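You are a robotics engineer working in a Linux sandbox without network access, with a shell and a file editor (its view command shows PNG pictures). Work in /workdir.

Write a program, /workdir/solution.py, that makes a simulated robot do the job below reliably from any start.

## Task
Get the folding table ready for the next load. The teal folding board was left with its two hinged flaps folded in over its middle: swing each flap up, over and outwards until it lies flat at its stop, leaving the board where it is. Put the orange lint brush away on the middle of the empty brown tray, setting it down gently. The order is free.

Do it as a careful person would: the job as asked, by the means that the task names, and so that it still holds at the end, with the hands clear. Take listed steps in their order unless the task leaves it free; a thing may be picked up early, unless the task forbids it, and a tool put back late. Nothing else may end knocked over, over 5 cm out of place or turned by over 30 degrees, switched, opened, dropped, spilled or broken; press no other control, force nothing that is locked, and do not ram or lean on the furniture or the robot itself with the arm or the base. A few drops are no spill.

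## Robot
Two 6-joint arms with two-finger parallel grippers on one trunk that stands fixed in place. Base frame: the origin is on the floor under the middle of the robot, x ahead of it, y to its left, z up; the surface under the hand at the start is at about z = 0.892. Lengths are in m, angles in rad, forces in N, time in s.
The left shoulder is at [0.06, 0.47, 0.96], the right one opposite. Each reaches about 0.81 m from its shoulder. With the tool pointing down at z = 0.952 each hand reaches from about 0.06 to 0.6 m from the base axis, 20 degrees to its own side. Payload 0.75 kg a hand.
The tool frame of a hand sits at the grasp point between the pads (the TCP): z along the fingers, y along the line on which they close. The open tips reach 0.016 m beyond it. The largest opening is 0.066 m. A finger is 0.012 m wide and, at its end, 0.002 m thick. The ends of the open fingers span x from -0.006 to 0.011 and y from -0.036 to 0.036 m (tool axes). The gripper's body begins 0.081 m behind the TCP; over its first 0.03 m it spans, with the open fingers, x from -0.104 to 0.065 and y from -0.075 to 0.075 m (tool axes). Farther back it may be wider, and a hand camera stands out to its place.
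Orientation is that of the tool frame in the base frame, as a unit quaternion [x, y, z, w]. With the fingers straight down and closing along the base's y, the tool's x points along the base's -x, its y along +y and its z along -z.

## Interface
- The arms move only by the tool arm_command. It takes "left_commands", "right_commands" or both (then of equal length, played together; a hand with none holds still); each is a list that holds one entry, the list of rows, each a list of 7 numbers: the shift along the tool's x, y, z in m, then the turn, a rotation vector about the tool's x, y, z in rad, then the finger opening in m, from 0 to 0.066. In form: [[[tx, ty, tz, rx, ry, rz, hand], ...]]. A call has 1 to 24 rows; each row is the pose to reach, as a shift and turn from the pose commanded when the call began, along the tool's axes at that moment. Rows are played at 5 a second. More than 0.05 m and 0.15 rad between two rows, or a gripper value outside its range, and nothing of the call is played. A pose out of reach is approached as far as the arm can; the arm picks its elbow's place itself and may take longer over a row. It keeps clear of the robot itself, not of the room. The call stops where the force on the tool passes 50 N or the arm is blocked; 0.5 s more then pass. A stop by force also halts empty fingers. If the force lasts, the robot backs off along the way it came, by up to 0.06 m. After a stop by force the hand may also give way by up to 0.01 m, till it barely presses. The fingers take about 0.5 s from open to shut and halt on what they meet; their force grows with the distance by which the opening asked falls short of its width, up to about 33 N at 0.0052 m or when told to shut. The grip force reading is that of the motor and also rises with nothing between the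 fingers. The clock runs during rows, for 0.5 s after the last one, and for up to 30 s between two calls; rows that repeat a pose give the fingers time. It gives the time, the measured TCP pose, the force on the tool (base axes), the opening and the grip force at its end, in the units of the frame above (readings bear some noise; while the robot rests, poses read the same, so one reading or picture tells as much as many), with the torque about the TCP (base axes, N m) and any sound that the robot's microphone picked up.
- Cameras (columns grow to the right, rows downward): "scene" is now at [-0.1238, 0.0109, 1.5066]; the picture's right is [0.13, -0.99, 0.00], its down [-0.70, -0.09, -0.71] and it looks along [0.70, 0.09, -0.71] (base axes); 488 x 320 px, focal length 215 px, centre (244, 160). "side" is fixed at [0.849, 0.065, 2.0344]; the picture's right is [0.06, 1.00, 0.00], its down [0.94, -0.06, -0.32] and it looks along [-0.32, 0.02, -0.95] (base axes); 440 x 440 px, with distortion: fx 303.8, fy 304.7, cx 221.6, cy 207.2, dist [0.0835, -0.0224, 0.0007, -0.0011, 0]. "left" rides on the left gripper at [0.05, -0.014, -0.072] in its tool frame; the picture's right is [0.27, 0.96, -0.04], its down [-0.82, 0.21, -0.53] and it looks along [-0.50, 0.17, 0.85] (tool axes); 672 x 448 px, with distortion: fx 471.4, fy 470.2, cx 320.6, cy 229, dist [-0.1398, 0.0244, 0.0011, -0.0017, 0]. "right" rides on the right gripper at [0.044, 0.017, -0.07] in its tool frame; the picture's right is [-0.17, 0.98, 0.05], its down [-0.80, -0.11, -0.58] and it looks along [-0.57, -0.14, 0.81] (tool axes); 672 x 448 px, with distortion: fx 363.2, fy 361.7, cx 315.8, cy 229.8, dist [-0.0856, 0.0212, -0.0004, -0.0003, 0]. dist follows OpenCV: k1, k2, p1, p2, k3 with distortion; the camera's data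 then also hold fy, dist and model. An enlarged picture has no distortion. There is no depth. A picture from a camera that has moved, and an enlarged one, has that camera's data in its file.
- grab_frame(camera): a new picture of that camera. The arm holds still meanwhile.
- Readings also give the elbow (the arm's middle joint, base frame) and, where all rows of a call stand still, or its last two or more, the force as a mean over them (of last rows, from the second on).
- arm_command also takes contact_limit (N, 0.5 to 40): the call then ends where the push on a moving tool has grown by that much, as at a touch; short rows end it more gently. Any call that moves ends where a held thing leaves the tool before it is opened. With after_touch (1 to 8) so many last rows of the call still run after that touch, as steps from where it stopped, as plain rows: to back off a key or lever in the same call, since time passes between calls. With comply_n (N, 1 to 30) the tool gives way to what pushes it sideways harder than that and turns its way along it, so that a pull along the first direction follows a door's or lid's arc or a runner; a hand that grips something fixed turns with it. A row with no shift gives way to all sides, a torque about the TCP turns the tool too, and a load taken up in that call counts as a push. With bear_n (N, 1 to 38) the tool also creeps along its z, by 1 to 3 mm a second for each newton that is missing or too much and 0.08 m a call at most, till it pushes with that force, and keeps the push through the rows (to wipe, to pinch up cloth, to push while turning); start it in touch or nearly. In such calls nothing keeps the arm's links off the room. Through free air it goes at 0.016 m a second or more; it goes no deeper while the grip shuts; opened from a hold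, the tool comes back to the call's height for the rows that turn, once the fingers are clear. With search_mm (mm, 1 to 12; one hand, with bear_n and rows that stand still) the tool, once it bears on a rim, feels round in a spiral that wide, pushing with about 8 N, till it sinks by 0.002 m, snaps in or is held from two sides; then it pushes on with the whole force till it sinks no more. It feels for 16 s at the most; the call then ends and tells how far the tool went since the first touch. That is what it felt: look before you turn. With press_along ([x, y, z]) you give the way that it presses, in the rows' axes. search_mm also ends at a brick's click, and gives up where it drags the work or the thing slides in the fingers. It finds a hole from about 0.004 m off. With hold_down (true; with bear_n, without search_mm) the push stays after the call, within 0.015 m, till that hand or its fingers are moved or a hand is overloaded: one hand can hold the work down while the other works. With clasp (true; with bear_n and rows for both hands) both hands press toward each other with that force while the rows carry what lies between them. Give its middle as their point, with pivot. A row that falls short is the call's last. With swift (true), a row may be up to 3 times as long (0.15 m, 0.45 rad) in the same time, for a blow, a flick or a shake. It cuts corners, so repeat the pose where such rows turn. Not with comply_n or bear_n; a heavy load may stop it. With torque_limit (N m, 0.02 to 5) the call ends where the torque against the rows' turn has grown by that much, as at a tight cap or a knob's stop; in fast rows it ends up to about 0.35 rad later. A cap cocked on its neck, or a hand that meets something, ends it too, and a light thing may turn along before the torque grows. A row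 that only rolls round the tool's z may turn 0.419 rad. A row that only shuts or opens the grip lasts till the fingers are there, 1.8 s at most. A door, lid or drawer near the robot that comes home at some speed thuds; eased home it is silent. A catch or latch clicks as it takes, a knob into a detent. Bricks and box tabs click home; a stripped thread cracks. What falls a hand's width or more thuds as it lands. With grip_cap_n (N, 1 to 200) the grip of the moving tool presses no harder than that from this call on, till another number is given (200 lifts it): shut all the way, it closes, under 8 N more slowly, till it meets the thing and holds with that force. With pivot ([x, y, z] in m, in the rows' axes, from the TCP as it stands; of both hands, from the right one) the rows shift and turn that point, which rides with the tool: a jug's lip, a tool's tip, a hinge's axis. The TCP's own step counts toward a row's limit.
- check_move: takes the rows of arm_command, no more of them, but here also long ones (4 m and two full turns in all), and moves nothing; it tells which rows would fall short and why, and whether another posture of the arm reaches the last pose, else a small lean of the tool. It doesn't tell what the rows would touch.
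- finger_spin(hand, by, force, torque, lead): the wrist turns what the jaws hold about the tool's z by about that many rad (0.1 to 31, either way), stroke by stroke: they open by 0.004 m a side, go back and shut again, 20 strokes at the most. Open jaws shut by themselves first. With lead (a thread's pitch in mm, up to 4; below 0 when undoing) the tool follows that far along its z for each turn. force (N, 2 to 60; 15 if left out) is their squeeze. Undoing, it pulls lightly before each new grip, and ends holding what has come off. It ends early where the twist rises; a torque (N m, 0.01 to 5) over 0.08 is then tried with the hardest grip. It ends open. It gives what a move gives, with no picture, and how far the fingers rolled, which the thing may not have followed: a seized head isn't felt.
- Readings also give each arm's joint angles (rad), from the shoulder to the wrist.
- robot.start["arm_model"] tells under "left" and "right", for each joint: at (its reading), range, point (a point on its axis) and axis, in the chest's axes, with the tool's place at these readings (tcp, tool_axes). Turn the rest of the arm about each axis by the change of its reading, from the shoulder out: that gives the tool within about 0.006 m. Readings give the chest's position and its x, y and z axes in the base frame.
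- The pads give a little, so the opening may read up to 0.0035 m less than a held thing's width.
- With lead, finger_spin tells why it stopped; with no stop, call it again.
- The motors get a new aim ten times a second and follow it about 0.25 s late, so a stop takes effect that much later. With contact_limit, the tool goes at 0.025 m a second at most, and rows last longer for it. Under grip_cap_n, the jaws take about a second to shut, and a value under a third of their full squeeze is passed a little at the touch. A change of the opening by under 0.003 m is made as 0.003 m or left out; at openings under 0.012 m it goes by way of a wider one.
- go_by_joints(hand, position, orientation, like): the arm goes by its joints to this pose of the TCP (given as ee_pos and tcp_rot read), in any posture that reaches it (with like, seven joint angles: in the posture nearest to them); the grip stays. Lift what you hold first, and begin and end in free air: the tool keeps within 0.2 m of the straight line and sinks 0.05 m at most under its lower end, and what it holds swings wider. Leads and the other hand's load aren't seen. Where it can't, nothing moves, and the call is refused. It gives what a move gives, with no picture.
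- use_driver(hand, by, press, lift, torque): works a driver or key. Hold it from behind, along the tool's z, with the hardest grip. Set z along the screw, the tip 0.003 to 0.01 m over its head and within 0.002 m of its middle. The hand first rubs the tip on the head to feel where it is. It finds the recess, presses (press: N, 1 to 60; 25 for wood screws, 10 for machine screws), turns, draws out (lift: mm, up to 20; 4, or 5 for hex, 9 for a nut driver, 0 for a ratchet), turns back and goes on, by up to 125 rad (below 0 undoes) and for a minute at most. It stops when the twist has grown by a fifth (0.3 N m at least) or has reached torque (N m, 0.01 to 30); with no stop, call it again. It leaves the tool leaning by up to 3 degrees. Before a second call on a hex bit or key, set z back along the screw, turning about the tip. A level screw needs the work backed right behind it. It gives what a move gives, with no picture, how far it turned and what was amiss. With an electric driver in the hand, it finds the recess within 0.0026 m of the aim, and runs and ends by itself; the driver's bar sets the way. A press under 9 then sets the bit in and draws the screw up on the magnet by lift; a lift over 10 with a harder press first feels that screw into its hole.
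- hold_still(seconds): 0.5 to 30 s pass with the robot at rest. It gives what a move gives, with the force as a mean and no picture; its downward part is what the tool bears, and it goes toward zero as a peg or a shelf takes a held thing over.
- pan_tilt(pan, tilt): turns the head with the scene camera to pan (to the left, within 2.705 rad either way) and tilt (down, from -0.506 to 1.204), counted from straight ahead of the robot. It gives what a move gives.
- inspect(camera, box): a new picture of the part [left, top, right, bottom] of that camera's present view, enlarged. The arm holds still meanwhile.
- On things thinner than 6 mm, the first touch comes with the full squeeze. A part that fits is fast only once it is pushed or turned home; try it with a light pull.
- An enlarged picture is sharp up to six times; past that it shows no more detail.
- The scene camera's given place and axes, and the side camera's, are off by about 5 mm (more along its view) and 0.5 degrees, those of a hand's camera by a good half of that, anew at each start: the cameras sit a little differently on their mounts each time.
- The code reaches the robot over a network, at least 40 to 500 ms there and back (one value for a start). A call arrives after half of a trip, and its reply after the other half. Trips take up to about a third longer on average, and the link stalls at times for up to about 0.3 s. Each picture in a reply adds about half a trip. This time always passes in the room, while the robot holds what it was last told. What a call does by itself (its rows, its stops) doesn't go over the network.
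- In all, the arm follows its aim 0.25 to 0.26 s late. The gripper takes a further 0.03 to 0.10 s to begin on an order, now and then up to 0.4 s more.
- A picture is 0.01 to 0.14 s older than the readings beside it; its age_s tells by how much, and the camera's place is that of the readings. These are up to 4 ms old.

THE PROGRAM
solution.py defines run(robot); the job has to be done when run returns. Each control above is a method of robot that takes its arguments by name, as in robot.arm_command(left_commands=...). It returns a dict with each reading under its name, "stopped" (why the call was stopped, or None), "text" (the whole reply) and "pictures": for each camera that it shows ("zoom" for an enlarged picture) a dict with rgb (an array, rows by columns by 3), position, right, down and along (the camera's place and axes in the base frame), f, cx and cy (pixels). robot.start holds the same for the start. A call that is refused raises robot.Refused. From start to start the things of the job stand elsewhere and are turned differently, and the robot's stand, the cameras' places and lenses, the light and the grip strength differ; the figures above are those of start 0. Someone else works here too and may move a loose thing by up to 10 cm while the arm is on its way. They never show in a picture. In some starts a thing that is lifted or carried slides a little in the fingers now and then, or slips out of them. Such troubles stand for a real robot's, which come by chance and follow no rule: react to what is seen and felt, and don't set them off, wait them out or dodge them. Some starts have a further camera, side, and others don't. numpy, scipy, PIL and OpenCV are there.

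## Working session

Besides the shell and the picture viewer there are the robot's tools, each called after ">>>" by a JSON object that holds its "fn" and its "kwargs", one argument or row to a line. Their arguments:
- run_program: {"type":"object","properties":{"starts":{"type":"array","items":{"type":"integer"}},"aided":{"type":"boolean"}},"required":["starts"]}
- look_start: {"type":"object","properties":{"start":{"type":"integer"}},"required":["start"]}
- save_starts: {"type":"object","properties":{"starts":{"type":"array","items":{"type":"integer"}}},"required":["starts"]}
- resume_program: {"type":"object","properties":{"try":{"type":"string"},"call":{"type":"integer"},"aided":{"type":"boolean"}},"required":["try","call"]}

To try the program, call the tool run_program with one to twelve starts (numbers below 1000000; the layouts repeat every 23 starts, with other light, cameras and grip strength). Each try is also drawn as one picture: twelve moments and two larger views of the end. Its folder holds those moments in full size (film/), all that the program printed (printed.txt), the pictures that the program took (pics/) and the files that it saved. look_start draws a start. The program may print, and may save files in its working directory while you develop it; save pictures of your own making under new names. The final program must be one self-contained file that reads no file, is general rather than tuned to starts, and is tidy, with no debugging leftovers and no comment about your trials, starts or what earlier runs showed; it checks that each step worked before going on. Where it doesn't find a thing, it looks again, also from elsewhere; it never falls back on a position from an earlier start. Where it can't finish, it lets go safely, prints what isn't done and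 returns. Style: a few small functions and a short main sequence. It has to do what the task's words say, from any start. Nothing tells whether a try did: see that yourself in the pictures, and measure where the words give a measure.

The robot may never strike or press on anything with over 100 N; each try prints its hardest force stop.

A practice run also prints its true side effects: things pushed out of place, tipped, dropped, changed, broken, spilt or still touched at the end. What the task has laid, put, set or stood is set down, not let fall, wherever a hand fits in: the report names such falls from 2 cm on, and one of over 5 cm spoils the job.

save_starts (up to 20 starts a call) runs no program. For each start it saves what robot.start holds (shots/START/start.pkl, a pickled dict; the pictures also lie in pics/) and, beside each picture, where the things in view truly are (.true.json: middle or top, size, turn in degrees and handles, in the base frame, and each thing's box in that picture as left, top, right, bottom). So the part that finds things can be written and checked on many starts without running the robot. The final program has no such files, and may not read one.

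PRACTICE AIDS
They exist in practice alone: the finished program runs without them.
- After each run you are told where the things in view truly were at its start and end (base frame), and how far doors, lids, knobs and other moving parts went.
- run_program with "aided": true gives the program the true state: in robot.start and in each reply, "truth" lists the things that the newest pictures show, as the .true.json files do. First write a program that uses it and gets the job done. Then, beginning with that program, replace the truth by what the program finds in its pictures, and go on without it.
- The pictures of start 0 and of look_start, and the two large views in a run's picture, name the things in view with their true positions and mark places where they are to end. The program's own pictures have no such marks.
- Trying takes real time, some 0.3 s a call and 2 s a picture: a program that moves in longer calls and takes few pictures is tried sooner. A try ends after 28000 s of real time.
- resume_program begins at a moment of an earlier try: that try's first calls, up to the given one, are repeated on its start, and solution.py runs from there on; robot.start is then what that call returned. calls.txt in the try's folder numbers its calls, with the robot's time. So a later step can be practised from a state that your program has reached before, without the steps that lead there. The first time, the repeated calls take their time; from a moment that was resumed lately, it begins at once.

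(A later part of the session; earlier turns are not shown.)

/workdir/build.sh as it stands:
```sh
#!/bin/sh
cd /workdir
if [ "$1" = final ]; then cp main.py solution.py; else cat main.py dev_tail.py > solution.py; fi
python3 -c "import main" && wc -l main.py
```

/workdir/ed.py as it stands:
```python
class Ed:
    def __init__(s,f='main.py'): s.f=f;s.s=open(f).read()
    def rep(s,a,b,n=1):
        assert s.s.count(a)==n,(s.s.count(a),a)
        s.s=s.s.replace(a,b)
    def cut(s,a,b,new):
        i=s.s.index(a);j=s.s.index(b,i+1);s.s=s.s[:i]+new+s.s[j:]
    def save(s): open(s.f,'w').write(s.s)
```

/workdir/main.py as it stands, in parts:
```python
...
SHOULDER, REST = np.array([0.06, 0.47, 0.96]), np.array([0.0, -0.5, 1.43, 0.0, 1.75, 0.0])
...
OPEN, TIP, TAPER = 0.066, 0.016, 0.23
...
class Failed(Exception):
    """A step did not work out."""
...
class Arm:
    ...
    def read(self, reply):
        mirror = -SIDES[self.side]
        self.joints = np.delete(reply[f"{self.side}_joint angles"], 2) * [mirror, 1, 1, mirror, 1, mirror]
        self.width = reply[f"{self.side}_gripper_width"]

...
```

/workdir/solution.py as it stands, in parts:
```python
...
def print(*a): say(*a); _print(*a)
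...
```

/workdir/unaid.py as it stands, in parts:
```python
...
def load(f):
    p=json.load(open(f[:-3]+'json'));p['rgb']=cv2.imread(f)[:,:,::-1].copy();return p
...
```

```bash
cd /workdir && sed -n 330,660p main.py
```

```text
        raise Failed(f"nothing in view has the shape of the {guess.name}")
    return thing


def camera_slip(views):
    """How far a hand's camera sits off its given place, judged by the open fingers in its pictures."""
    outlines = []
    for view in views:
        (place,), turns = tool_poses(view.camera, view.joints)
        fingers = [place + turns[0].apply(FINGER * [1, sign, 1]) for sign in (1, -1)]
        rays = view.outline("robot", view.blobs("robot"), most=4000)
        near_tips = cdist(rays, view.rays(view.pixels(np.array(fingers)[:, 0]))).min(axis=1) < 0.3
        outlines.append((view, turns[0], fingers, rays[near_tips & (abs(view.misses(fingers, rays)) < 50)]))
    return fit(lambda slip: np.hstack([view.misses(fingers - turn.apply(slip), rays)
                                       for view, turn, fingers, rays in outlines]), [0.003] * 3)[0]


# ---------------------------------------------------------------- planning

def tightness(margin, ample):
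    """A cost that is 0 for an ample margin, 1 for none, and prohibitive beyond."""
    return np.maximum(1 - margin / ample, 0) ** 2 + IMPOSSIBLE * (margin < 0)


def strain(side, places, turns):
    joints = postures(side, places, turns)
    return tightness(np.minimum(joints - JOINT_LOW, JOINT_HIGH - joints), 0.3).sum(axis=1)


def carried(points, places, turns):
    """Where points of the tool lie at each of the poses."""
    return np.atleast_2d(places)[:, None] + points @ turns.as_matrix().transpose(0, 2, 1)


def finger_points(openings):
    closed_by = np.reshape(np.maximum(OPEN - openings, 0), (-1, 1, 1)) * [0, 0.5, 0]
    finger = np.vstack(np.linspace(FINGER[:4], 1.5 * FINGER[4:] - 0.5 * FINGER[:4], 11)) - closed_by
    return np.concatenate([finger, finger * [1, -1, 1]], axis=1)


def clearance(points, parts):
    """For rows of points: how far the nearest one stays outside the convex parts."""
    faces = [np.unique(ConvexHull(part).equations.round(5), axis=0) for part in parts]
    return np.min([(points @ face[:, :3].T + face[:, 3]).max(axis=-1).min(axis=-1) for face in faces], axis=0)


def intrusion(thing, board):
    """How far a thing stands out over the place that the open board takes up."""
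    half = 0.5 + FLAP_WIDTH
    return -clearance(np.vstack(thing.parts()), [board.placed(grid((0, BOARD_LENGTH), (-half, half), (-1, 1)))])


def flank(thing, board):
    """1 for a thing on the board's left, -1 for one on its right."""
    return np.sign((thing.place - board.place) @ heading(board.yaw + np.pi / 2))


def surroundings(board):
    """The room on either side of the open board, in which tall things may stand."""
    return [board.placed(grid((0.45, 4), (1.25 * sign, 3 * sign), (0, 0.6))) for sign in (1, -1)]


def crowding(places, turns, board, others):
    """How near the gripper's body comes to the board, to other parts and to what lies on the table."""
    body = carried(BODY, places, turns)
    above_table = body[..., 2].min(axis=1) - board.place[2] - 0.02
    return 2 * tightness(np.minimum(clearance(body, board.parts() + others) - 0.005, above_table), 0.02)


def plan_view(side, board, swivel):
    """A pose from which the hand's camera sees the board's near end past the fingers, swivelled about it."""
    target = board.place + 0.02 * UP
    toward = target - shoulder(side)
    yaw, dip, height = grid(np.linspace(-1.4, 1.4, 29), np.linspace(0.3, 1.3, 11), np.linspace(0.17, 0.32, 6)).T
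    turns = Rotation.from_euler("ZYZ", np.c_[yaw, np.pi / 2 + dip, yaw / 2 + swivel])
    sight = turns.apply([-0.15, 0, 1])
    distance = height / -sight[:, 2]
    places, wanted = target - distance[:, None] * sight, 0.7 * np.arctan2(toward[1], toward[0]) + swivel
    costs = strain(side, places, turns) + 4 * abs(distance) + 3 * (dip - 1) ** 2 + 3 * (yaw - wanted) ** 2
    if costs.min() >= IMPOSSIBLE:
        raise Failed(f"the {side} hand gets no view of the board")
    return places[costs.argmin()], turns[costs.argmin()]


def grasp_cost(side, place, turns, board):
    fingers = carried(finger_points(OPEN), place, turns)
    return (np.max([strain(side, place + way, turns) for way in (0, -turns.apply(HOVER * UP), LIFT * UP)], axis=0)
            + crowding(place, turns, board, surroundings(board))
            + tightness(clearance(fingers, board.parts()) + 0.002, 0.015))


def plan_drop(side, holds, brush, goal, board):
    """For each way to hold the brush: the least cost of setting it down along the goal, and its yaw then."""
    askew = np.tile(np.linspace(-1, 1, 7), 2)
    yaws = goal.yaw + np.repeat([0, np.pi], 7) + askew * (0.45 if goal.name == "tray" else 1.3)
    place = goal.place + GRIP_HEIGHT * brush.size * UP
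    costs = [grasp_cost(side, place, Rotation.from_euler("Z", yaw) * holds, board) + 0.5 * off ** 2
             for yaw, off in zip(yaws, askew)]
    return np.min(costs, axis=0), yaws[np.argmin(costs, axis=0)]


def plan_grasp(brush, goal, board):
    """The cost of taking the brush to the goal, the arm for it, and its tool's orientation relative to the brush."""
    end, cant, lean = grid((0, np.pi), np.linspace(-0.24, 0.24, 7), np.linspace(-0.9, 0.9, 19)).T
    holds, plans = Rotation.from_euler("ZXY", np.c_[end, cant, np.pi + lean]), []
    for side in SIDES:
        costs = (grasp_cost(side, brush.placed(GRIP_HEIGHT * UP), brush.turn * holds, board)
                 + plan_drop(side, holds, brush, goal, board)[0] + 1.5 * lean ** 2 + 40 * cant ** 2)
        plans.append((costs.min(), side, holds[costs.argmin()]))
    return min(plans)


def plan_carry(arm, hold, brush, goal, board):
    """Places and orientations, from where the brush is held to the goal, that keep it level and off the board."""
    (cost,), (yaw,) = plan_drop(arm.side, Rotation.concatenate([hold]), brush, goal, board)
    if cost >= IMPOSSIBLE:
        raise Failed(f"the {goal.name} is out of reach")
    (start, turn), end = arm.pose(), goal.place + GRIP_HEIGHT * brush.size * UP
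    too_near = max((start - board.place) @ heading(board.yaw) + 0.8 * brush.size, 0)
    places, turns = np.linspace(start - too_near * heading(board.yaw), end, 9), [turn]
    guides = np.linspace(arm.joints, postures(arm.side, end, Rotation.from_euler("Z", yaw) * hold)[0], 9)
    level = Rotation.from_euler("Z", np.arange(0, 2 * np.pi, 0.02)[:, None]) * hold
    for place, guide in zip(places, guides):
        costs = cdist(postures(arm.side, place, level), [guide])[:, 0] + 0.1 * strain(arm.side, place, level)
        turns.append(level[costs.argmin()])
    return np.vstack([start, places]), Rotation.concatenate(turns)


def flap_frame(board, flap, angle):
    """A flap's near outer corner, the ways along its edges from there, and the normal that is up when it lies open."""
    along, outward = heading(board.yaw), SIDES[flap] * heading(board.yaw + np.pi / 2)
    radial, normal = outward * np.cos(angle) + UP * np.sin(angle), UP * np.cos(angle) - outward * np.sin(angle)
    corner = board.place + board.size * (outward / 2 + HINGE_HEIGHT * UP + FLAP_WIDTH * radial - FLAP_OFFSET * normal)
    return corner, np.array([along, -radial]), normal


def fork_poses(board, flap, angle, play, tip, aims, flip):
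    """For fingers along each of the aims, with a flap between them: poses, openings and shifts that draw them off."""
    corner, edges, normal = flap_frame(board, flap, angle)
    below = normal if normal[2] < 0 else -normal
    sine = (aims @ below)[:, None]
    cosine = np.sqrt(1 + 1e-9 - sine ** 2)
    inward, closing = (aims - sine * below) / cosine, (below - sine * aims) / cosine
    askew = np.arccos(np.clip(inward @ edges.T, 0.05, 1))
    overlap = (tip / np.cos(askew) + 0.008 * np.tan(askew)).min(axis=1, keepdims=True)
    room, slant = play + PLATE * board.size, overlap * sine / cosine
    openings = (room + abs(slant)) / cosine
    places = corner + tip @ edges + below * (room / 2 + np.maximum(slant, 0)) - closing * openings / 2 - TIP * aims
    closing *= flip * normal @ below
    turns = Rotation.from_matrix(np.dstack([np.cross(closing, aims), closing, aims]))
    return places, turns, openings[:, 0], -inward * (overlap + 0.01)


def off_the_table(work, places, turns, openings):
    """The places, raised so far that the fingers clear the table and whatever lies on it."""
    fingers = carried(finger_points(openings), places, turns)
    floor = work.table + LITTER * work.overview.litter(fingers * [1, 1, 0] + (work.table + LITTER) * UP)
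    return places + np.outer((floor - fingers[..., 2]).max(axis=1, initial=0), UP)


def plan_swing(work, side, flap, stations, flip):
    """The least cost of leading a flap through stations (angle, play, tip), and the fingers' aim at each."""
    board = work.known["board"]
    others = surroundings(board) + work.obstacles()
    aims = Rotation.from_euler("ZY", grid(np.linspace(-1.5, 1.5, 31), np.linspace(0.1, 1.2, 12))).apply([1, 0, 0])
    fixed = [part for part, name in zip(board.parts(), ("middle", *SIDES)) if name != flap]
    totals, before, links = np.zeros(len(aims)), None, []
    for index, (angle, play, tip) in enumerate(stations):
        places, turns, openings, away = fork_poses(board, flap, angle, play, tip, aims, flip)
        joints = postures(side, places, turns)
        if index:
            steps = totals[:, None] + 2 * cdist(before, joints, "sqeuclidean")
            totals, links = steps.min(axis=0), [steps.argmin(axis=0)] + links
        totals += tightness(OPEN - openings, 0.04) + 60 * (openings - play) * (angle > LEANING_IN)
        for wanted in [places] if 0 < index < len(stations) - 1 else [places, places + away]:
            at = off_the_table(work, wanted, turns, openings)
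            fingers = carried(finger_points(openings), at, turns)
            totals += (strain(side, at, turns) + crowding(at, turns, replace(board, **{flap: angle}), others)
                       + 4 * tightness(clearance(fingers, fixed + others) - 0.003, 0.01)
                       + 70 * (angle == 0) * (fingers[..., 2].min(axis=1) - work.table))
        if totals.min() >= IMPOSSIBLE:
            return IMPOSSIBLE, None
        before = joints
    chosen = list(itertools.accumulate(links, lambda later, link: link[later], initial=totals.argmin()))
    return totals.min(), aims[chosen[::-1]]


def bearing_tip(angle, landing):
    """The tip slips outward as the flap rises and backward as it sinks, so that it never shoves the board."""
    if angle > np.pi / 2:
        return UPRIGHT + np.clip((angle - BALANCED) / 0.7, 0, 1) * (LIFTING - UPRIGHT)
    return landing + 0.014 * np.sin(angle) * (landing == landing.min())


def choose_swing(work, flap):
    """The arm and its path, onto a flap and off again, to lay it flat or, if that is too far, stand it upright."""
    board, plans = work.known["board"], []
    start = getattr(board, flap)
    strokes = [(0, tip) for tip in LANDINGS] + [(BALANCED - 0.06, UPRIGHT)] * int(start > LEANING_IN)
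    for (end, landing), side, flip in itertools.product(strokes, SIDES, (1, -1)):
        angles = np.linspace(start, end, int((start - end) / 0.18) + 2)
        stations = [(angle, PLAY, bearing_tip(angle, landing)) for angle in angles]
        stations.insert(0, (start, WIDE_PLAY, GOING_ON if start > np.pi / 2 else landing))
        cost, aims = plan_swing(work, side, flap, stations, flip)
        plans.append((cost + 8 * (end > 0) + 20 * np.linalg.norm(landing - UPRIGHT), side, stations, aims, flip))
    cost, side, stations, aims, flip = min(plans, key=lambda plan: plan[0])
    if cost >= IMPOSSIBLE:
        raise Failed(f"no hand gets at the {flap} flap")
    places, turns, openings, aways = zip(*[fork_poses(board, flap, *station, aim[None], flip)
                                           for station, aim in zip(stations, aims)])
    places = np.vstack([places[0] + aways[0], *places, places[-1] + aways[-1]])
    turns, openings = Rotation.concatenate([turns[0], *turns, turns[-1]]), np.pad(np.hstack(openings), 1, "edge")
    return work.arms[side], off_the_table(work, places, turns, openings), turns, openings


def plan_nudge(work, cup, farthest):
    """The arm, the path and the orientation with which the side of the shut fingers slides a cup off a flap's place."""
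    board = work.known["board"]
    sign = flank(cup, board)
    askew, dip, height, lead = grid(np.linspace(-0.8, 0.8, 33), np.linspace(0.35, 0.85, 26), (0.03, 0.038, 0.046),
                                    np.linspace(-0.008, 0.012, 11)).T
    turns = Rotation.from_euler("ZYZ", np.c_[board.yaw + askew, np.pi / 2 + dip, np.full_like(dip, sign * np.pi / 2)])
    outward = np.cos(askew - sign * TAPER)
    length = np.minimum((intrusion(cup, board) - OVERHANG + 0.003) / outward, farthest)
    beside_fingers = [0.6 * cup.size + 0.01, 0, TIP] + np.outer(lead, [TAPER, 0, -1])
    touch = cup.place + height[:, None] * UP - turns.apply(beside_fingers)
    path = np.array([touch - turns.apply([0.015, 0, 0]), touch + length[:, None] * turns.apply([1, 0, 0])])
    costs = (sum(crowding(at, turns, board, work.obstacles()) for at in path) + 100 * (length + height - 6 * lead)
             + 4 * tightness(GRAZE - intrusion(cup, board) + length * outward, 0.014))
    costs = np.array([costs + sum(strain(side, at, turns) for at in path) for side in SIDES])
    side, best = np.unravel_index(costs.argmin(), costs.shape)
    if costs.min() >= IMPOSSIBLE or farthest < 0.003:
        raise Failed("the cup cannot be slid farther aside")
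    return list(work.arms.values())[side], path[:, best], turns[best]


def bare_spot(work):
    """The emptiest place on the table that both arms reach."""
    spots = grid(np.linspace(0.34, 0.44, 6), np.linspace(-0.04, 0.04, 5), [work.table])
    around = grid(*[np.linspace(-0.065, 0.065, 9)] * 2, [0])
    stretch = cdist(spots, [shoulder(side) for side in SIDES]).max(axis=1)
    return Thing("spot", spots[np.argmin(work.overview.litter(spots[:, None] + around).mean(axis=1) + stretch)], 0, 0)


# ---------------------------------------------------------------- the robot

class Arm:
    """One arm, moved to real poses in spite of its joints' offsets and lag."""

    def __init__(self, robot, side):
        self.robot, self.side, self.offsets = robot, side, np.zeros(6)
        self.read(robot.start)
        self.command, self.ways, self.resting = np.r_[self.joints, OPEN], np.zeros(6), False

    def read(self, reply):
        mirror = -SIDES[self.side]
        self.joints = np.delete(reply[f"{self.side}_joint angles"], 2) * [mirror, 1, 1, mirror, 1, mirror]
        self.width = reply[f"{self.side}_gripper_width"]

    def pose(self):
        places, turns = tool_poses(self.side, self.joints + self.offsets)
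        return places[0], turns[0]

    def postures(self, places, turns):
        return np.clip(postures(self.side, places, turns), JOINT_LOW - 0.03, JOINT_HIGH + 0.02) - self.offsets

    def lag(self, joints):
        """How far each joint stays behind its command, by weight and friction, after turning the way it last did."""
        places, turns = tool_poses(self.side, joints)
        lever = np.linalg.norm((places - turns.apply(HAND / 2 * UP) - shoulder(self.side))[0, :2])
        weight = np.array([0, 0.003 - 0.053 * lever, -0.006, 0, -0.002, 0])
        friction = np.array([0.003, 0.004 + 0.028 * lever, 0.0075, 0.0035, 0.004, 0.004])
        return weight + friction * self.ways

    def play(self, commands):
        """Plays rows of joint angles and an opening."""
        self.resting = False
        for rows in np.array_split(commands, (len(commands) + 23) // 24):
            places, turns = tool_poses(self.side, np.vstack([self.command, rows]))
            back = turns[0].inv()
            moves = np.c_[back.apply(places[1:] - places[0]), (back * turns[1:]).as_rotvec(), rows[:, 6].clip(0, OPEN)]
            reply = self.robot.arm_command(**{f"{self.side}_commands": [moves.tolist()]})
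            self.read(reply)
            self.command = rows[-1]
            if reply["stopped"] or "out of reach" in reply["text"]:
                self.command[:6] = self.joints
                raise Failed(f"the {self.side} arm fell short ({reply['stopped'] or 'out of reach'})")

    def follow(self, goals, pace, openings=None):
        """Goes through postures at a pace (m per row), taking up a joint's friction before it turns back."""
        commands, before = [self.command], self.joints
        openings = np.broadcast_to(self.command[6] if openings is None else openings, len(goals))
        for goal, opening in zip(goals, openings):
            self.ways = np.clip(self.ways + (goal - before) / 0.003, -1, 1)
            for joints, grip, stride in ((before, commands[-1][6], 0.03), (goal, opening, pace)):
                command = np.r_[joints + self.lag(joints), grip]
                start, end = tool_poses(self.side, [commands[-1], command])[0]
                rows = max(np.linalg.norm(end - start) / stride, abs(command - commands[-1]).sum() / 0.13,
                           abs(grip - commands[-1][6]) / stride)
                if rows > 0.2 or joints is goal:
                    commands += list(np.linspace(commands[-1], command, int(rows) + 2)[1:])
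            before = goal
        self.play(np.array(commands[1:]))

    def move(self, place, turn, pace=0.02, opening=None):
        """Goes to a pose along a straight line."""
        start = self.pose()[0]
        shares = np.linspace(0, 1, int(np.linalg.norm(place - start) / 0.08) + 2)[1:, None]
        between = self.joints + self.offsets + shares * (self.postures(place, turn) - self.joints)
        self.follow(self.postures(start + shares * (place - start), tool_poses(self.side, between)[1]), pace, opening)

    def meets_something(self, start, end, turn, stride):
        """Goes along a line in strides until the tool stays a whole one behind; tells whether it did."""
        length = np.linalg.norm(end - start)
        for goal in np.linspace(start, end, round(length / stride + 0.25) + 1)[1:]:
            self.move(goal, turn, pace=stride / 2)
            if (goal - self.pose()[0]) @ (end - start) > stride * length:
                return True
        return False

    def grip(self, opening):
        self.play(np.tile(np.r_[self.command[:6], opening], (3, 1)))

    def rest(self):
        """Backs off along the fingers, opens them, rises and goes out of the way."""
        if not self.resting:
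            place, turn = self.pose()
            backed = self.postures(place - turn.apply(HOVER * UP), turn)[0]
            self.follow([backed, backed + [0, -0.3, 0.17, 0, 0, 0]], 0.02, [self.command[6], OPEN])
        # A resting arm is sent there anew as well, because a stop of either arm changes the commanded poses.
        places, turns = tool_poses(self.side, REST)
```

```bash
cd /workdir && sed -n 660,960p main.py
```

```text
        places, turns = tool_poses(self.side, REST)
        self.read(self.robot.go_by_joints(hand=self.side, position=places[0].tolist(),
                                          orientation=turns[0].as_quat().tolist(), like=np.insert(REST, 2, 0).tolist()))
        self.command, self.ways, self.resting = np.r_[REST, OPEN], np.zeros(6), True


class Workplace:
    """The robot with what it has seen of the table."""

    def __init__(self, robot):
        self.robot, self.known, self.overview = robot, {}, None
        self.arms = {side: Arm(robot, side) for side in SIDES}
        self.errors = {camera: np.zeros(len(doubt)) for camera, doubt in DOUBTS.items()}
        self.whites = {camera: white_of(robot.start["pictures"][camera]) for camera in DOUBTS}
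        self.table = min(arm.pose()[0][2] for arm in self.arms.values()) - 0.22

    def view(self, camera, frame=None):
        reply = self.robot.inspect(camera=camera, box=frame) if frame else self.robot.grab_frame(camera=camera)
        (picture,) = reply["pictures"].values()
        if not frame and white_of(picture).min() > 0.75 * self.whites[camera].min():
            self.whites[camera] = white_of(picture)
        joints = self.arms[camera].joints if camera in SIDES else None
        return View(camera, picture, self.whites[camera], joints).correct(self.errors[camera])

    def outlooks(self, first):
        """Views to search in: of a given hand; of the head as it stands, turned and enlarged; of both hands."""
        if first:
            yield self.view(first)
        for pan in (None, 0.55, -0.55, 0.0):
            if pan is not None:
                self.robot.pan_tilt(pan=pan, tilt=0.75)
            self.overview = self.view("scene")
            yield self.overview
        for left in (0, 0.25, 0.5):
            frame = np.array([left, 0.25, left + 0.5, 0.7]) * np.tile(self.overview.image.shape[1::-1], 2)
            yield self.view("scene", frame.astype(int).tolist())
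        yield from map(self.view, SIDES)

    def find(self, name, hand=None):
        """Searches for a thing and measures it, in an enlarged picture if the head has seen it."""
        for view in self.outlooks(hand):
            for guess in filter(None, [self.known.get(name), *detect(view, name, self.table)]):
                try:
                    thing = match(view, guess, 0.14 if name == "board" else 0.05)
                    if view.camera == "scene":
                        thing = match(self.view("scene", self.overview.frame_around(thing)), thing, 0.015)
                except Failed:
                    continue
                self.known[name] = thing
                return thing
        raise Failed(f"the {name} is nowhere to be seen")

    def obstacles(self):
        """A box around the brush, once it has been seen."""
        box = grid((-0.5, 0.5), (-BRUSH_WIDTH / 2, BRUSH_WIDTH / 2), (0, BRUSH_HEIGHT))
        return [self.known["brush"].placed(box)] if "brush" in self.known else []

    def confirm(self, name, slack, hand=None):
        """Looks at a thing again as the hand gets to it."""
        expected, seen = self.known[name], self.find(name, hand)
        if seen.apart(expected) > slack or abs(seen.yaw - expected.yaw) > 12 * slack:
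            raise Failed(f"the {name} is no longer where it was")
        return seen


# ---------------------------------------------------------------- the job

def calibrate(work):
    """Finds the table's height and the errors of cameras and joints that make all views of the board agree."""
    board = work.find("board")
    views, slips = [work.view("scene", work.overview.frame_around(board))], {"scene": np.zeros(3)}
    for side, arm in work.arms.items():
        for swivel in (-0.55, 0, 0.55):
            arm.move(*plan_view(side, board, swivel), pace=0.03)
            views.append(work.view(side))
        slips[side] = camera_slip(views[-3:])
        arm.rest()
    outlines = [outline_near(view, board, 0.08) for view in views]

    def unpack(change):
        errors = dict(zip(DOUBTS, np.split(change[8:], [6, 15])))
        return board.changed(change[:8]), {name: np.r_[by[:3] + slips[name], by[3:]] for name, by in errors.items()}

    def misses(change):
        thing, errors = unpack(change)
        parts = thing.parts()
        return np.hstack([view.correct(errors[view.camera]).misses(parts, rays) for view, rays in zip(views, outlines)])

    change, _, share = fit(misses, np.hstack([[0.05, 0.05, 0.05, 0.05, 0.02, 0.1, 0.1, 0], *DOUBTS.values()]))
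    if share < 0.7:
        raise Failed("the views of the board do not agree")
    work.known["board"], work.errors = unpack(change)
    work.table = work.known["board"].place[2]
    for side, arm in work.arms.items():
        arm.offsets = work.errors[side][3:]
    return True


def holds_brush(arm, brush):
    return abs(arm.width - BRUSH_WIDTH * brush.size) < 0.012


def grip_point(work):
    """Where to take the brush: by the tray, so high up that the fingers cannot catch the rim."""
    tray, place = work.known["tray"], work.known["brush"].placed(GRIP_HEIGHT * UP)
    if clearance(place[None], tray.parts()) < 0.6 * OPEN:
        place[2] = max(place[2], tray.placed(TRAY_HEIGHT * UP)[2] + TIP + 0.003)
    return place


def take_brush(work, arm, hold):
    """Checks the brush from just above and grips it by its long sides."""
    turn = work.known["brush"].turn * hold
    arm.move(grip_point(work) - turn.apply(HOVER * UP) + 0.08 * UP, turn, pace=0.03)
    for gap, pace, slack in ((HOVER, 0.02, 0.025), (0.042, 0.008, 0.008)):
        arm.move(grip_point(work) - turn.apply(gap * UP), turn, pace)
        turn = work.confirm("brush", slack, arm.side).turn * hold
    if arm.meets_something(arm.pose()[0], grip_point(work), turn, stride=0.011):
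        raise Failed("the fingers did not get down beside the brush")
    arm.grip(0)
    if not holds_brush(arm, work.known["brush"]):
        arm.grip(OPEN)
        raise Failed("the grip missed the brush")


def hang(work, arm, hold):
    """How far the foot of the held brush is below the grasp point, seen by the hand's camera, for it may slide."""
    (place, turn), view = arm.pose(), work.view(arm.side)
    yaw, pitch, _ = (turn * hold.inv()).as_euler("ZYX")
    brush = replace(work.known["brush"], yaw=yaw, pitch=pitch)
    brush = replace(brush, place=brush.place + place - brush.placed(GRIP_HEIGHT * UP))
    try:
        rays = outline_near(view, brush, 0.03)
    except Failed:
        return place[2] - brush.place[2] + SLIDE
    sides = ConvexHull(rays).equations
    rays = rays[(rays @ sides[:, :2].T + sides[:, 2]).max(axis=1) > -0.01]  # not the edges of the fingers' shadow
    change = fit(lambda by: view.misses(brush.changed(by).parts(), rays), [0.01, 0.01, SLIDE, 0.1, 0, 0, 0, 0])[0]
    return place[2] - brush.place[2] - min(change[2], 0.005)


def carry_over(work, arm, hold, goal):
    """Lifts the brush and takes it above the goal, checking its hang once it is up and again short of the goal."""
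    brush = work.known["brush"]
    places, turns = plan_carry(arm, hold, brush, goal, work.known["board"])
    short = np.sum(np.linalg.norm(places - places[-1], axis=1) > 0.17)
    for leg in filter(len, np.split(np.arange(len(places)), [1, max(short, 1)])):
        depth = hang(work, arm, hold)
        if depth > BRUSH_HEIGHT * brush.size + 0.7 * TIP and short:
            raise Failed("the brush needs a new grip")
        places[:, 2] = work.table + LIFT + depth
        arm.follow(arm.postures(places[leg], turns[leg]), pace=0.018)
        if not holds_brush(arm, brush):
            raise Failed("the brush slipped out of the fingers")


def set_down(arm, height):
    """Lowers the tool to the height at which the brush should bear, and on until it does; eases off and lets go."""
    place, turn = arm.pose()
    place[2] = min(height + 0.004, place[2])
    arm.move(place, turn, pace=0.003)
    arm.meets_something(place, place - 0.028 * UP, turn, stride=0.004)
    arm.move(*arm.pose())
    arm.grip(min(arm.width + 0.018, OPEN))


def put_brush_away(work):
    """Tells whether the brush lies on the middle of the tray; if not, takes it there or to the other arm."""
    tray, brush = work.find("tray"), work.find("brush")
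    floor = work.table + TRAY_FLOOR * tray.size * (brush.apart(tray) < tray.size / 3)
    work.known["brush"] = brush = brush.at_height(floor, work.overview.place)
    if brush.apart(tray) < CENTRED:
        return True
    for goal in (tray, bare_spot(work)):
        cost, side, hold = plan_grasp(brush, goal, work.known["board"])
        if cost < IMPOSSIBLE:
            break
    else:
        raise Failed("the brush is out of reach")
    arm = work.arms[side]
    take_brush(work, arm, hold)
    try:
        carry_over(work, arm, hold, goal)
        if goal is tray and work.find("tray").apart(tray) > 0.008:
            carry_over(work, arm, hold, work.known["tray"])
    finally:
        if holds_brush(arm, brush):
            set_down(arm, work.table + TRAY_FLOOR * tray.size + hang(work, arm, hold))
    return False


def make_room(work):
    """Tells whether the flaps' places are free of cups; if not, slides the cup just far enough."""
    board = replace(work.find("board"), left=0, right=0)
    cups = list(detect_cups(work.view("scene", work.overview.frame_around(board)), work.table))
    if not cups:
        work.known.pop("cup", None)
        return True
    work.known["cup"] = cup = max(cups, key=lambda cup: intrusion(cup, board))
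    if intrusion(cup, board) < OVERHANG:
        return True
    arm, (start, end), turn = plan_nudge(work, cup, NUDGE - cup.apart(work.known.setdefault("cup at first", cup)))
    arm.move(start - turn.apply(0.08 * UP) + 0.1 * UP, turn, pace=0.03, opening=0)
    arm.move(start - turn.apply(0.05 * UP), turn, pace=0.015)
    arm.move(start, turn, pace=0.006)
    arm.move(end, turn, pace=0.002)
    arm.move(start, turn, pace=0.006)
    return False


def swing(work, flap):
    """Slips the fingers over a flap's edge, leads it round its hinge and draws them off again."""
    arm, places, turns, openings = choose_swing(work, flap)
    above = places[0] - turns[0].apply(HOVER * UP) + 0.02 * UP
    arm.move(above + 0.05 * UP, turns[0], pace=0.03)
    arm.move(above, turns[0])
    work.confirm("board", 0.008)
    arm.move(places[0], turns[0], pace=0.01, opening=openings[0])
    if np.linalg.norm(arm.pose()[0] - places[0]) > 0.01:
        raise Failed(f"the fingers are not in line with the {flap} flap")
    arm.move(places[1], turns[1], pace=0.005)
    for part in np.array_split(np.arange(2, len(places) - 1), (len(places) - 1) // 3):
        arm.follow(arm.postures(places[part], turns[part]), 0.008, openings[part])
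        if np.linalg.norm(arm.pose()[0] - places[part[-1]]) > 0.015:
            raise Failed(f"something holds the {flap} flap back")
    arm.move(places[-1], turns[-1], pace=0.002)


def press(work, flap):
    """Eases a flap that has stopped short down with a fingertip, where a swing would end."""
    arm, places, turns, openings = choose_swing(work, flap)
    board = work.known["board"]
    raised, flat = (flap_frame(board, flap, angle)[0] for angle in (getattr(board, flap), 0))
    above = places[-2] + raised - flat + 0.02 * UP
    arm.move(above + 0.06 * UP, turns[-2], pace=0.03, opening=openings[-2])
    arm.move(above, turns[-2], pace=0.01)
    if arm.meets_something(above, places[-2] + 0.003 * UP, turns[-2], stride=0.015):
        raise Failed(f"something lies under the {flap} flap")


def open_flaps(work):
    """Tells whether both flaps lie flat; if not, swings the uppermost one on."""
    board = work.find("board")
    raised = sorted((angle < NEARLY_FLAT, angle, flap) for flap in SIDES if (angle := getattr(board, flap)) > FLAT)
    if not raised:
        return True
    nearly_flat, angle, flap = raised[0]
    for thing in filter(None, map(work.known.get, ("brush", "cup"))):
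        if angle > LEANING_IN and flank(thing, board) == SIDES[flap] and intrusion(thing, board) > GRAZE:
            raise Failed(f"the {thing.name} is in the {flap} flap's way")
    (press if nearly_flat else swing)(work, flap)
    return False


def clear_hands(work):
    for arm in work.arms.values():
        arm.rest()
    return True


def complete(work, step, rounds):
    """Repeats a step, each time from clear hands, until it finds its work done or keeps meeting the same trouble."""
    troubles = []
    for _ in range(rounds):
        try:
            if clear_hands(work) and step(work):
                return True
        except (Failed, work.robot.Refused) as trouble:
            print(f"Trouble: {trouble}.")
            troubles.append(str(trouble))
            if troubles.count(str(trouble)) > rounds / 3:
                break
    return False


def run(robot):
    work = Workplace(robot)
    flaps_flat = brush_away = False
    if complete(work, calibrate, 4):
        home = work.known["board"].placed(BOARD_MIDDLE)
        complete(work, put_brush_away, 14)
        complete(work, make_room, 3)
        flaps_flat = complete(work, open_flaps, 8)
        brush_away = complete(work, put_brush_away, 8)
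        if np.linalg.norm(work.known["board"].placed(BOARD_MIDDLE) - home) > 0.05:
            print("Not done: the folding board has not stayed in its place.")
    complete(work, clear_hands, 6)
    if not flaps_flat:
        print("Not done: the flaps of the folding board do not both lie flat.")
    if not brush_away:
        print("Not done: the lint brush is not on the middle of the tray.")
```

```bash
cd /workdir && cat lg.sh; cat dev_tail.py; echo ------; cat stop_tail.py; echo -----; ./lg.sh 046_start834820 | cut -c1-200 | head -90
```

```text
#!/bin/sh
sed -e 's/  */ /g' -e 's/\[ /[/g' -e 's/ \]/]/g' -e "s/[,']//g" -e 's/ F \[[^]]*\]//' -e 's/\([[ -]\)0\./\1./g' -e 's/ w .06[56][0-9]//' -e 's/ share 1.00//' /workdir/runs/$1/dev.txt | grep -v "\] grab_frame [a-z]*$\|\] inspect scene$" | cut -c1-260


# ================================================================ DEV ONLY
import pickle, time, traceback
np.set_printoptions(precision=4, suppress=True, linewidth=200)
LOG = []; LAST = {}; OUT = open('dev.txt', 'w'); _print = print
def say(*a): _print(*a, file=OUT, flush=True)
def print(*a): say(*a); _print(*a)
class Spy:
    def __init__(s, r): s._r = r; s.start = r.start; s.Refused = r.Refused; s.n = 0; s.seen = {}; s.news = []; LOG.append(('start', {}, r.start)); s.tr(r.start)
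    def tr(s, r):
        for t in r.get('truth', []):
            LAST[t['name']] = t
            v = (t['now'], t['pivot'][:2]) if 'flap' in t['name'] else (t['centre'], t.get('yaw'), t.get('tilt')) if t['name'] in ('lint brush', 'amenity tray', 'dosing cup') else None
            if v and s.seen.get(t['name']) != v: s.seen[t['name']] = v; s.news.append((t['name'].split()[-2], v))
    def __getattr__(s, k):
        def f(**kw):
            r = getattr(s._r, k)(**kw); s.n += 1; LOG.append((k, kw, r)); s.tr(r)
            ex = [l for l in r['text'].split('\n') if not l.startswith(('left', 'right', 'chest', 'head ', 't:', 'stops so far'))]
            if k in ('grab_frame', 'inspect'): say('   [%d] %s %s' % (s.n, k, kw['camera']), *s.news); s.news = []
            elif ex or r['stopped']: print('   [%d] t=%s %s' % (s.n, r.get('t'), k), ex)
            return r
        return f
def wrap(obj, name, show):
    old = getattr(obj, name) if obj else globals()[name]
    def new(*a, **k):
        try: out = old(*a, **k)
        except Failed as e:
            if name == 'match': say('   match failed:', e)
            raise
        show(out, *a, **k); return out
    setattr(obj, name, new) if obj else globals().__setitem__(name, new)
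def th(t): return '%s %s yaw %.1f size %.4f' % (t.name, t.place, np.degrees(t.yaw), t.size) + (' flaps %.1f %.1f' % tuple(np.degrees([t.left, t.right])) if t.name == 'board' else ' PITCH %.1f' % t.pitch if t.pitch else '')
FIT = []
wrap(None, 'fit', lambda o, *a: FIT.append(o))
def _m(o, v, g, *a, **k):
    b = min(FIT[dict(board=-10, tray=-3, brush=-15)[g.name]:], key=lambda e: e[1]); say('   match', th(o), 'cost %.1f share %.2f' % b[1:]); LOG.append(('match', (v.camera, v.place, v.axes, g.__dict__), o.__dict__))
wrap(None, 'match', _m)
wrap(None, 'plan_grasp', lambda o, b, g, *a: say('PLAN grasp', g.name, g.place, '%.2f' % o[0], o[1], o[2].as_euler('ZXY')))
wrap(None, 'plan_nudge', lambda o, w, c, f: say('PLAN nudge', th(c), 'intr %.4f' % intrusion(c, w.known['board']), o[0].side, o[1][0], o[1][1], 'len %.3f' % (np.linalg.norm(o[1][1] - o[1][0]) - .015), np.degrees(o[2].as_euler('ZYZ')).round(), postures(o[0].side, o[1][1], o[2])))
wrap(None, 'make_room', lambda o, w: say('ROOM', o, *([th(w.known['cup']), 'intr %.4f' % intrusion(w.known['cup'], w.known['board'])] if 'cup' in w.known else [])))
PL = []
wrap(None, 'plan_swing', lambda o, w, s, f, st, fl: o[0] < 1000 and PL.append((o[0] + 8 * (st[-1][0] > 0), '%s%+d/%s:%.1f' % (s[0], fl, '^' if st[-1][0] > 0 else 'esES'[abs(LANDINGS - st[-1][2]).sum(1).argmin()], o[0]))))
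def _cs(o, w, f):
    d = o[2].apply(UP)[[*range(0, len(o[1]) - 1, 3), -1]]; say('PLAN swing', f, *[p for _, p in sorted(PL)[:4]], 'yaw/dip', *['%.0f/%.0f' % tuple(np.degrees([np.arctan2(v[1], v[0]) - w.known['board'].yaw, np.arcsin(-v[2])])) for v in d], 'open %.0f' % (o[3].max() * 1e3), 'tips', ((carried(finger_points(o[3]), o[1], o[2])[-3:, :, 2].min(1) - w.table) * 1e3).round()); PL.clear()
wrap(None, 'choose_swing', _cs)
def _cal(o, w):
    say('CAL', th(w.known['board']), 'cost %.1f share %.2f' % FIT[-1][1:], {k: (e * 1e3).round(1) for k, e in w.errors.items()}); LOG.append(('cal', w.errors, w.known['board'].__dict__))
wrap(None, 'calibrate', _cal)
def _f(o, arm, goals, pace, openings=None):
    g = np.array(goals)[-1]; p = tool_poses(arm.side, g + arm.offsets)[0][0]; r = [e for e in LOG if e[0] == 'arm_command'][-1][2]
    say('   [%d] t=%.0f %s %s err %s w %.4f F %s' % (arm.robot.n, r['t'], arm.side[0], p.round(3), ((arm.pose()[0] - p) * 1e3).round(1), arm.width, np.round(r[arm.side + '_wrist_force'])), *arm.robot.news); arm.robot.news = []
    LOG.append(('follow', dict(side=arm.side, goal=g, joints=arm.joints, command=arm.command.copy(), ways=arm.ways, trim=np.zeros(6), stopped=pace < 0.004), None))
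wrap(Arm, 'follow', _f)
def _h(o, w, arm, hold):
    t = LAST.get('lint brush'); say('   HANG %.1f' % (o * 1e3), 'true %.1f' % ((arm.pose()[0][2] - t['centre'][2] + 0.15 * w.known['brush'].size) * 1e3) if t else '', 'cost %.1f share %.2f' % FIT[-1][1:], (FIT[-1][0][:4] * 1e3).round())
wrap(None, 'hang', _h)
wrap(None, 'plan_carry', lambda o, a, h, *r: say('PLAN carry', *['%.0f/%.1f' % (np.degrees((t * h.inv()).as_euler('ZYX')[0]), strain(a.side, p + LIFT * UP, t)[0]) for p, t in zip(*o)]))
_run = run
def run(robot):
    try: _run(Spy(robot))
    except Exception: print(traceback.format_exc())
    pickle.dump(LOG, open('log.pkl', 'wb'))
------


_mr = make_room; DONE = []
def make_room(work):
    if not DONE:
        DONE.append(1); a = work.arms['right']
        r = work.robot.arm_command(right_commands=[[[0, 0, 0.02 * k, 0, 0, 0, OPEN] for k in (1, 2, 3, 2, 1, 0)]], contact_limit=0.5); a.read(r); a.command[:6] = a.joints
        raise Failed('test stop')
    return _mr(work)
-----
 [1] t=3 l [.294 .275 1.183] err [-3.3 2.3 3.8] (right (140.8 [.768 .124])) (left (160.0 [.756 .273])) (lint ([.408 .037 .837] -159.0 0)) (amenity ([.369 -.138 .827] -80.0 0))
 [3] t=8 r [.251 -.103 1.219] err [-2. -2.5 6.3]
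 match board [.502 .1809 .8502] yaw 4.6 size .1505 flaps .0 150.0 cost 2.3
 match board [.5004 .1782 .8502] yaw 4.5 size .1434 flaps 157.5 140.9 cost 3.7
 [8] t=19 l [.423 .251 1.04] err [-.3 1.5 -1.3] (dosing ([.703 -.014 .851] 136.0 0))
 [10] t=23 l [.387 .219 1.04] err [-.3 .8 -.2]
 [12] t=27 l [.384 .184 1.04] err [.9 -.4 .2]
 [14] t=31 l [.317 .24 1.146] err [-.6 -.1 -2.5]
 [18] t=46 r [.297 .099 1.04] err [-1.1 1.5 -1.1]
 [20] t=50 r [.356 .073 1.04] err [. .6 -2.7]
 [22] t=54 r [.416 .047 1.04] err [.2 1.1 .7]
 [24] t=58 r [.359 -.041 1.183] err [2.5 .2 .4]
CAL board [.528 .1792 .8206] yaw 4.7 size .1499 flaps 159.2 140.5 cost 21.5 {scene: array([2.5 .2 -1.8 -2.4 3.  -4.5]) left: array([-1.  1.9 .9 7.6 -1.7 2.4 -34.6 17.4 -52.9]) right: array([-5.  3.1 3
 match tray [.3655 -.1376 .8206] yaw -78.9 size .1835 cost 35.0 share .75
 match tray [.3661 -.1378 .8206] yaw -79.7 size .1811 cost 5.6 share .98
 match brush [.3996 .0371 .8206] yaw 20.6 size .1134 cost .4
 match brush [.404 .0369 .8206] yaw 21.4 size .1068 cost .9
PLAN grasp tray [.3661 -.1378 .8206] .13 right [-. . 2.8416]
 [33] t=78 r [.387 .03 .98] err [-.4 -1. .7]
 [34] t=80 r [.387 .03 .9] err [-1.7 -1.3 -.2]
 match brush [.4039 .0373 .8206] yaw 21.6 size .1066 cost .6
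 [36] t=83 r [.392 .033 .883] err [1.2 -1.4 .5]
 match brush [.4037 .037 .8206] yaw 21.6 size .1064 cost .9
 [38] t=86 r [.396 .033 .873] err [.3 .4 3.9]
 [39] t=87 r [.399 .034 .863] err [.4 .6 .7]
 [40] t=88 r [.401 .036 .853] err [.5 -. .3]
 [41] t=90 r [.404 .037 .842] err [-.4 .1 -.]
PLAN carry 22/0.0 18/0.0 7/0.0 -5/0.0 -16/0.0 -29/0.0 -41/0.0 -54/0.0 -67/0.0 -79/0.0
 [43] grab_frame right (lint ([.409 .038 .837] -159.0 0))
 HANG 21.5 true 20.8 cost 8.5 share .95 [-. . . .]
 [44] t=94 r [.406 .038 .885] err [.1 -1.1 -2.8] w .0264 (lint ([.409 .027 .837] -164.0 0))
Trouble: the brush slipped out of the fingers.
 [45] t=95.2 go_by_joints [stopped (right hand): the held thing left the tool; the commanded pose is now the measured one]
 [46] t=98 r [.369 -.005 1.053] err [-.9 2.1 -22.1]
 match tray [.3663 -.1379 .8206] yaw -80.0 size .1809 cost .2
 match tray [.3661 -.1379 .8206] yaw -79.7 size .1811 cost 5.5 share .98
 match brush [.4007 .0267 .8206] yaw 15.7 size .1092 cost .2
 match brush [.4046 .0264 .8206] yaw 15.9 size .1068 cost .8
PLAN grasp tray [.3661 -.1379 .8206] .07 right [-. . 2.9416]
 [53] t=116 r [.392 .022 .981] err [-1.1 .6 -.2]
 [54] t=118 r [.393 .023 .901] err [-1.5 1. -2.4]
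 match brush [.4047 .0261 .8206] yaw 16.0 size .1067 cost .7
 [56] t=121 r [.397 .024 .884] err [.7 -.9 -.1]
 match brush [.4046 .0265 .8206] yaw 16.1 size .1065 cost 1.0
 [58] t=124 r [.399 .024 .873] err [.9 -.9 -.]
 [59] t=125 r [.401 .025 .863] err [-.4 -.7 -1.9]
 [60] t=126 r [.403 .026 .853] err [-.6 -2.3 -4.4]
 [61] t=128 r [.405 .027 .842] err [.9 .1 -2.]
PLAN carry 16/0.0 13/0.0 0/0.0 -10/0.0 -22/0.0 -33/0.0 -44/0.0 -55/0.0 -68/0.0 -79/0.0
 [63] grab_frame right (lint ([.41 .027 .837] -164.0 0))
 HANG 20.1 true 19.0 cost 7.4 share .96 [-. -. 2. -2.]
 [64] t=133 r [.406 .027 .884] err [1.8 -1.2 -5.6] w .0394 (lint ([.411 .026 .875] -164.0 0))
 HANG 19.6 true 19.0 cost 5.6 share .99 [-. -. 3. -4.]
 [67] t=142 r [.366 -.138 .883] err [-1. .2 -3.4] w .0394 (lint ([.394 -.033 .875] 157.0 1)) (lint ([.37 -.136 .877] 100.0 1))
 match tray [.3664 -.138 .8206] yaw -79.9 size .1802 cost .3
 match tray [.3661 -.1379 .8206] yaw -79.7 size .1811 cost 5.3 share .98
 HANG 18.9 true 18.7 cost 8.1 share .88 [. 1. 3. -3.]
 [71] t=147 r [.365 -.138 .847] err [.6 .6 -1.] w .0394 (lint ([.371 -.135 .844] 100.0 1))
 [72] t=149 r [.365 -.138 .843] err [1. 1.2 1.3] w .0394 (lint ([.371 -.135 .841] 100.0 1))
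 [73] t=150 r [.365 -.138 .839] err [1.5 1.2 4.3] w .0394 (lint ([.371 -.134 .84] 100.0 1))
 [74] t=152 r [.367 -.136 .843] err [-.4 .4 .1] w .0394 (lint ([.371 -.134 .841] 100.0 1))
 [77] t=157 r [.339 -.158 .985] err [-3.9 2.7 -1.8] w .0642 (lint ([.371 -.134 .84] 100.0 0))
 match tray [.3665 -.1379 .8206] yaw -80.0 size .1805 cost .2
 match tray [.3661 -.1378 .8206] yaw -79.7 size .1810 cost 5.3 share .98
 match failed: the brush is not where it was expected
 match brush [.3739 -.1351 .8206] yaw -79.4 size .1076 cost 1.3
 match brush [.3696 -.1344 .8206] yaw -79.5 size .1092 cost 2.7
 [85] t=167.8 arm_command ["stopped in row 1 (right hand): the force on the tool changed by as much as was asked; the commanded pose now lies on the rows line as far along as the tool got"]
Trouble: test stop.
 match board [.5301 .1794 .8206] yaw 4.6 size .1491 flaps 159.1 140.7 cost .2
 match board [.528 .1793 .8206] yaw 4.6 size .1501 flaps 159.8 140.9 cost .9
ROOM True cup [.6967 -.0134 .8206] yaw .0 size .0462 intr .0084
 match board [.5302 .1795 .8206] yaw 4.6 size .1492 flaps 159.7 141.0 cost .2
 match board [.528 .1793 .8206] yaw 4.6 size .1501 flaps 159.9 140.9 cost .9
PLAN swing right l+1/e:5.7 l+1/E:6.5 l+1/^:2.2 l-1/^:4.4 yaw/dip -91/40 -85/52 -56/63 -5/57 1/40 -10/46 -10/46 open 51 tips [. . .]
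 [96] t=190 l [.54 .252 1.03] err [-.5 1.3 -3.1]
 [97] t=192 l [.54 .252 .98] err [.4 1.3 -1.8]
 match board [.5298 .1794 .8206] yaw 4.6 size .1493 flaps 159.8 141.0 cost .2
 match board [.528 .1793 .8206] yaw 4.6 size .1501 flaps 160.0 140.9 cost .9
 [100] t=197 l [.543 .206 .921] err [-.9 2.4 -.9] w .0288
 [101] t=199 l [.545 .185 .903] err [-.5 1.1 .1] w .0288
 [102] t=203 l [.557 .155 .924] err [-.2 .9 -3.1] w .0176 (right (126.6 [.768 .124]))
 [103] t=207 l [.554 .103 .944] err [.4 -.3 .7] w .0238 (right (95.2 [.768 .124]))
 [104] t=211 l [.558 .054 .906] err [-1.6 -1.7 -.1] w .0361 (right (53.9 [.768 .124]))
 [105] t=214 l [.558 .029 .869] err [-. -1.2 -.9] w .0392 (right (26.4 [.768 .124])) (dosing ([.703 -.015 .851] 136.0 0))
 [106] t=219 l [.559 .02 .849] err [-2.9 -3. -1.6] w .0460 (right (9.6 [.769 .125])) (left (160.0 [.757 .274])) (dosing ([.703 -.019 .851] 133.0 0))
 [107] t=222.2 arm_command [heard: thud]
 [107] t=222 l [.535 .022 .849] err [.5 .3 -1.6] w .0458 (right (-.0 [.768 .125]))
 [108] t=225 l [.473 .056 1.005] err [-1.8 -1.7 -.2]
 match board [.5305 .1817 .8206] yaw 4.3 size .1477 flaps 153.0 -.1 cost 1.5
```

```bash
cd /workdir && python3 sm.py 046; ls; ls -d */ | head -30
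```

```text
046_start102 F38 cal ['0.99'] board [ 4. -2.] 0.7deg brush [4. 1.] sock:18mm/0 cup:42mm/9 | r:l+1/E:8.9 l:l-1/e:9.3 | tr tr | fails 1 [('brush', 0.74)]
046_start834820 F33 cal ['1.00'] board [ 4. -8.] 1.5deg brush [2. 4.] sock:6mm/0 cup:16mm/-4 | r:l+1/e:5.7 l:l+1/e:9.5 | tr tr | fails 1 [('tray', 0.75)]
__pycache__
abc.npy
an1.py
an10.py
an11.py
an12.py
an13.py
an14.py
an2.py
an3.py
an4.py
an5.py
an6.py
an7.py
an8.py
an8b.py
an9.py
bis.py
bs.py
build.sh
bx.py
cal.pkl
cal_eval.py
cups.py
dbg.py
dev_tail.py
drop_tail.py
ed.py
ed1.py
ex2.py
ex3.py
expo.py
f1.py
final.py
jumps.py
kin.py
lg.sh
m1.py
m2.py
m3.py
m4.py
m5.py
main.py
main_008.py
main_013.py
main_014.py
main_020.py
main_023.py
main_025.py
main_041.py
mjs.py
mont.py
p1_vision.py
p2_motion.py
p3_task.py
pic.py
pics
probe2.py
probe3.py
probe_cal.py
rec.py
replay.py
res.py
runs
rv.py
shots
sm.py
sock.py
sock2.py
solution.py
start0
starts.pkl
stop_tail.py
summ.py
t_abc.py
t_carry.py
t_det.py
t_det2.py
t_det3.py
t_hang.py
t_land.py
t_lit.py
t_mask.py
t_match.py
t_mj.py
t_mj2.py
t_mj3.py
t_mj4.py
t_mj5.py
t_nudge.py
t_pitch.py
t_plan.py
t_plan2.py
t_recal.py
t_shift.py
t_slide.py
t_slip.py
truth.py
unaid.py
v
vis.py
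x1.py
__pycache__/
pics/
runs/
shots/
start0/
v/
```

```bash
cd /workdir && cp main.py main_046.py && python3 - <<'EOF'
from ed import Ed
e = Ed('main.py')
e.rep('''    def play(self, commands):
        """Plays rows of joint angles and an opening."""
''', '''    def arrive(self, reply, command):
        """Takes note of how a move ended; after a stop, the commanded pose is the measured one."""
        self.read(reply)
        self.command = command
        if reply["stopped"] or "out of reach" in reply["text"]:
            self.command[:6] = self.joints
            raise Failed(f"the {self.side} arm fell short ({reply['stopped'] or 'out of reach'})")

    def play(self, commands):
        """Plays rows of joint angles and an opening."""
''')
e.rep('''            reply = self.robot.arm_command(**{f"{self.side}_commands": [moves.tolist()]})
            self.read(reply)
            self.command = rows[-1]
            if reply["stopped"] or "out of reach" in reply["text"]:
                self.command[:6] = self.joints
                raise Failed(f"the {self.side} arm fell short ({reply['stopped'] or 'out of reach'})")
''', '''            self.arrive(self.robot.arm_command(**{f"{self.side}_commands": [moves.tolist()]}), rows[-1])
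''')
e.rep('''        self.read(self.robot.go_by_joints(hand=self.side, position=places[0].tolist(),
                                          orientation=turns[0].as_quat().tolist(), like=np.insert(REST, 2, 0).tolist()))
        self.command, self.ways, self.resting = np.r_[REST, OPEN], np.zeros(6), True
''', '''        self.ways, self.resting = np.zeros(6), True
        reply = self.robot.go_by_joints(hand=self.side, position=places[0].tolist(),
                                        orientation=turns[0].as_quat().tolist(), like=np.insert(REST, 2, 0).tolist())
        self.arrive(reply, np.r_[REST, OPEN])
''')
e.save()
EOF
./build.sh final && diff main_046.py main.py; awk 'length > 120' solution.py; cmp main.py solution.py && echo same
python3 - <<'EOF'
import pickle, glob, collections
c = collections.Counter()
for f in sorted(glob.glob('/workdir/runs/04[26]_*/log.pkl')):
    for k, kw, r in pickle.load(open(f, 'rb')):
        if k == 'go_by_joints':
            ex = tuple(l for l in r['text'].split('\n') if not l.startswith(('left', 'right', 'chest', 'head ', 't:')))
            c[(r['stopped'], ex)] += 1
for k, v in c.items(): print(v, k)
EOF
```

```text
954 main.py
603a604,611
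>     def arrive(self, reply, command):
>         """Takes note of how a move ended; after a stop, the commanded pose is the measured one."""
>         self.read(reply)
>         self.command = command
>         if reply["stopped"] or "out of reach" in reply["text"]:
>             self.command[:6] = self.joints
>             raise Failed(f"the {self.side} arm fell short ({reply['stopped'] or 'out of reach'})")
> 
611,616c619
<             reply = self.robot.arm_command(**{f"{self.side}_commands": [moves.tolist()]})
<             self.read(reply)
<             self.command = rows[-1]
<             if reply["stopped"] or "out of reach" in reply["text"]:
<                 self.command[:6] = self.joints
<                 raise Failed(f"the {self.side} arm fell short ({reply['stopped'] or 'out of reach'})")
---
>             self.arrive(self.robot.arm_command(**{f"{self.side}_commands": [moves.tolist()]}), rows[-1])
661,663c664,667
<         self.read(self.robot.go_by_joints(hand=self.side, position=places[0].tolist(),
<                                           orientation=turns[0].as_quat().tolist(), like=np.insert(REST, 2, 0).tolist()))
<         self.command, self.ways, self.resting = np.r_[REST, OPEN], np.zeros(6), True
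---
>         self.ways, self.resting = np.zeros(6), True
>         reply = self.robot.go_by_joints(hand=self.side, position=places[0].tolist(),
>                                         orientation=turns[0].as_quat().tolist(), like=np.insert(REST, 2, 0).tolist())
>         self.arrive(reply, np.r_[REST, OPEN])
same
60 (None, ())
1 ('stopped (right hand): the held thing left the tool; the commanded pose is now the measured one', ('stopped (right hand): the held thing left the tool; the commanded pose is now the measured one',))
```

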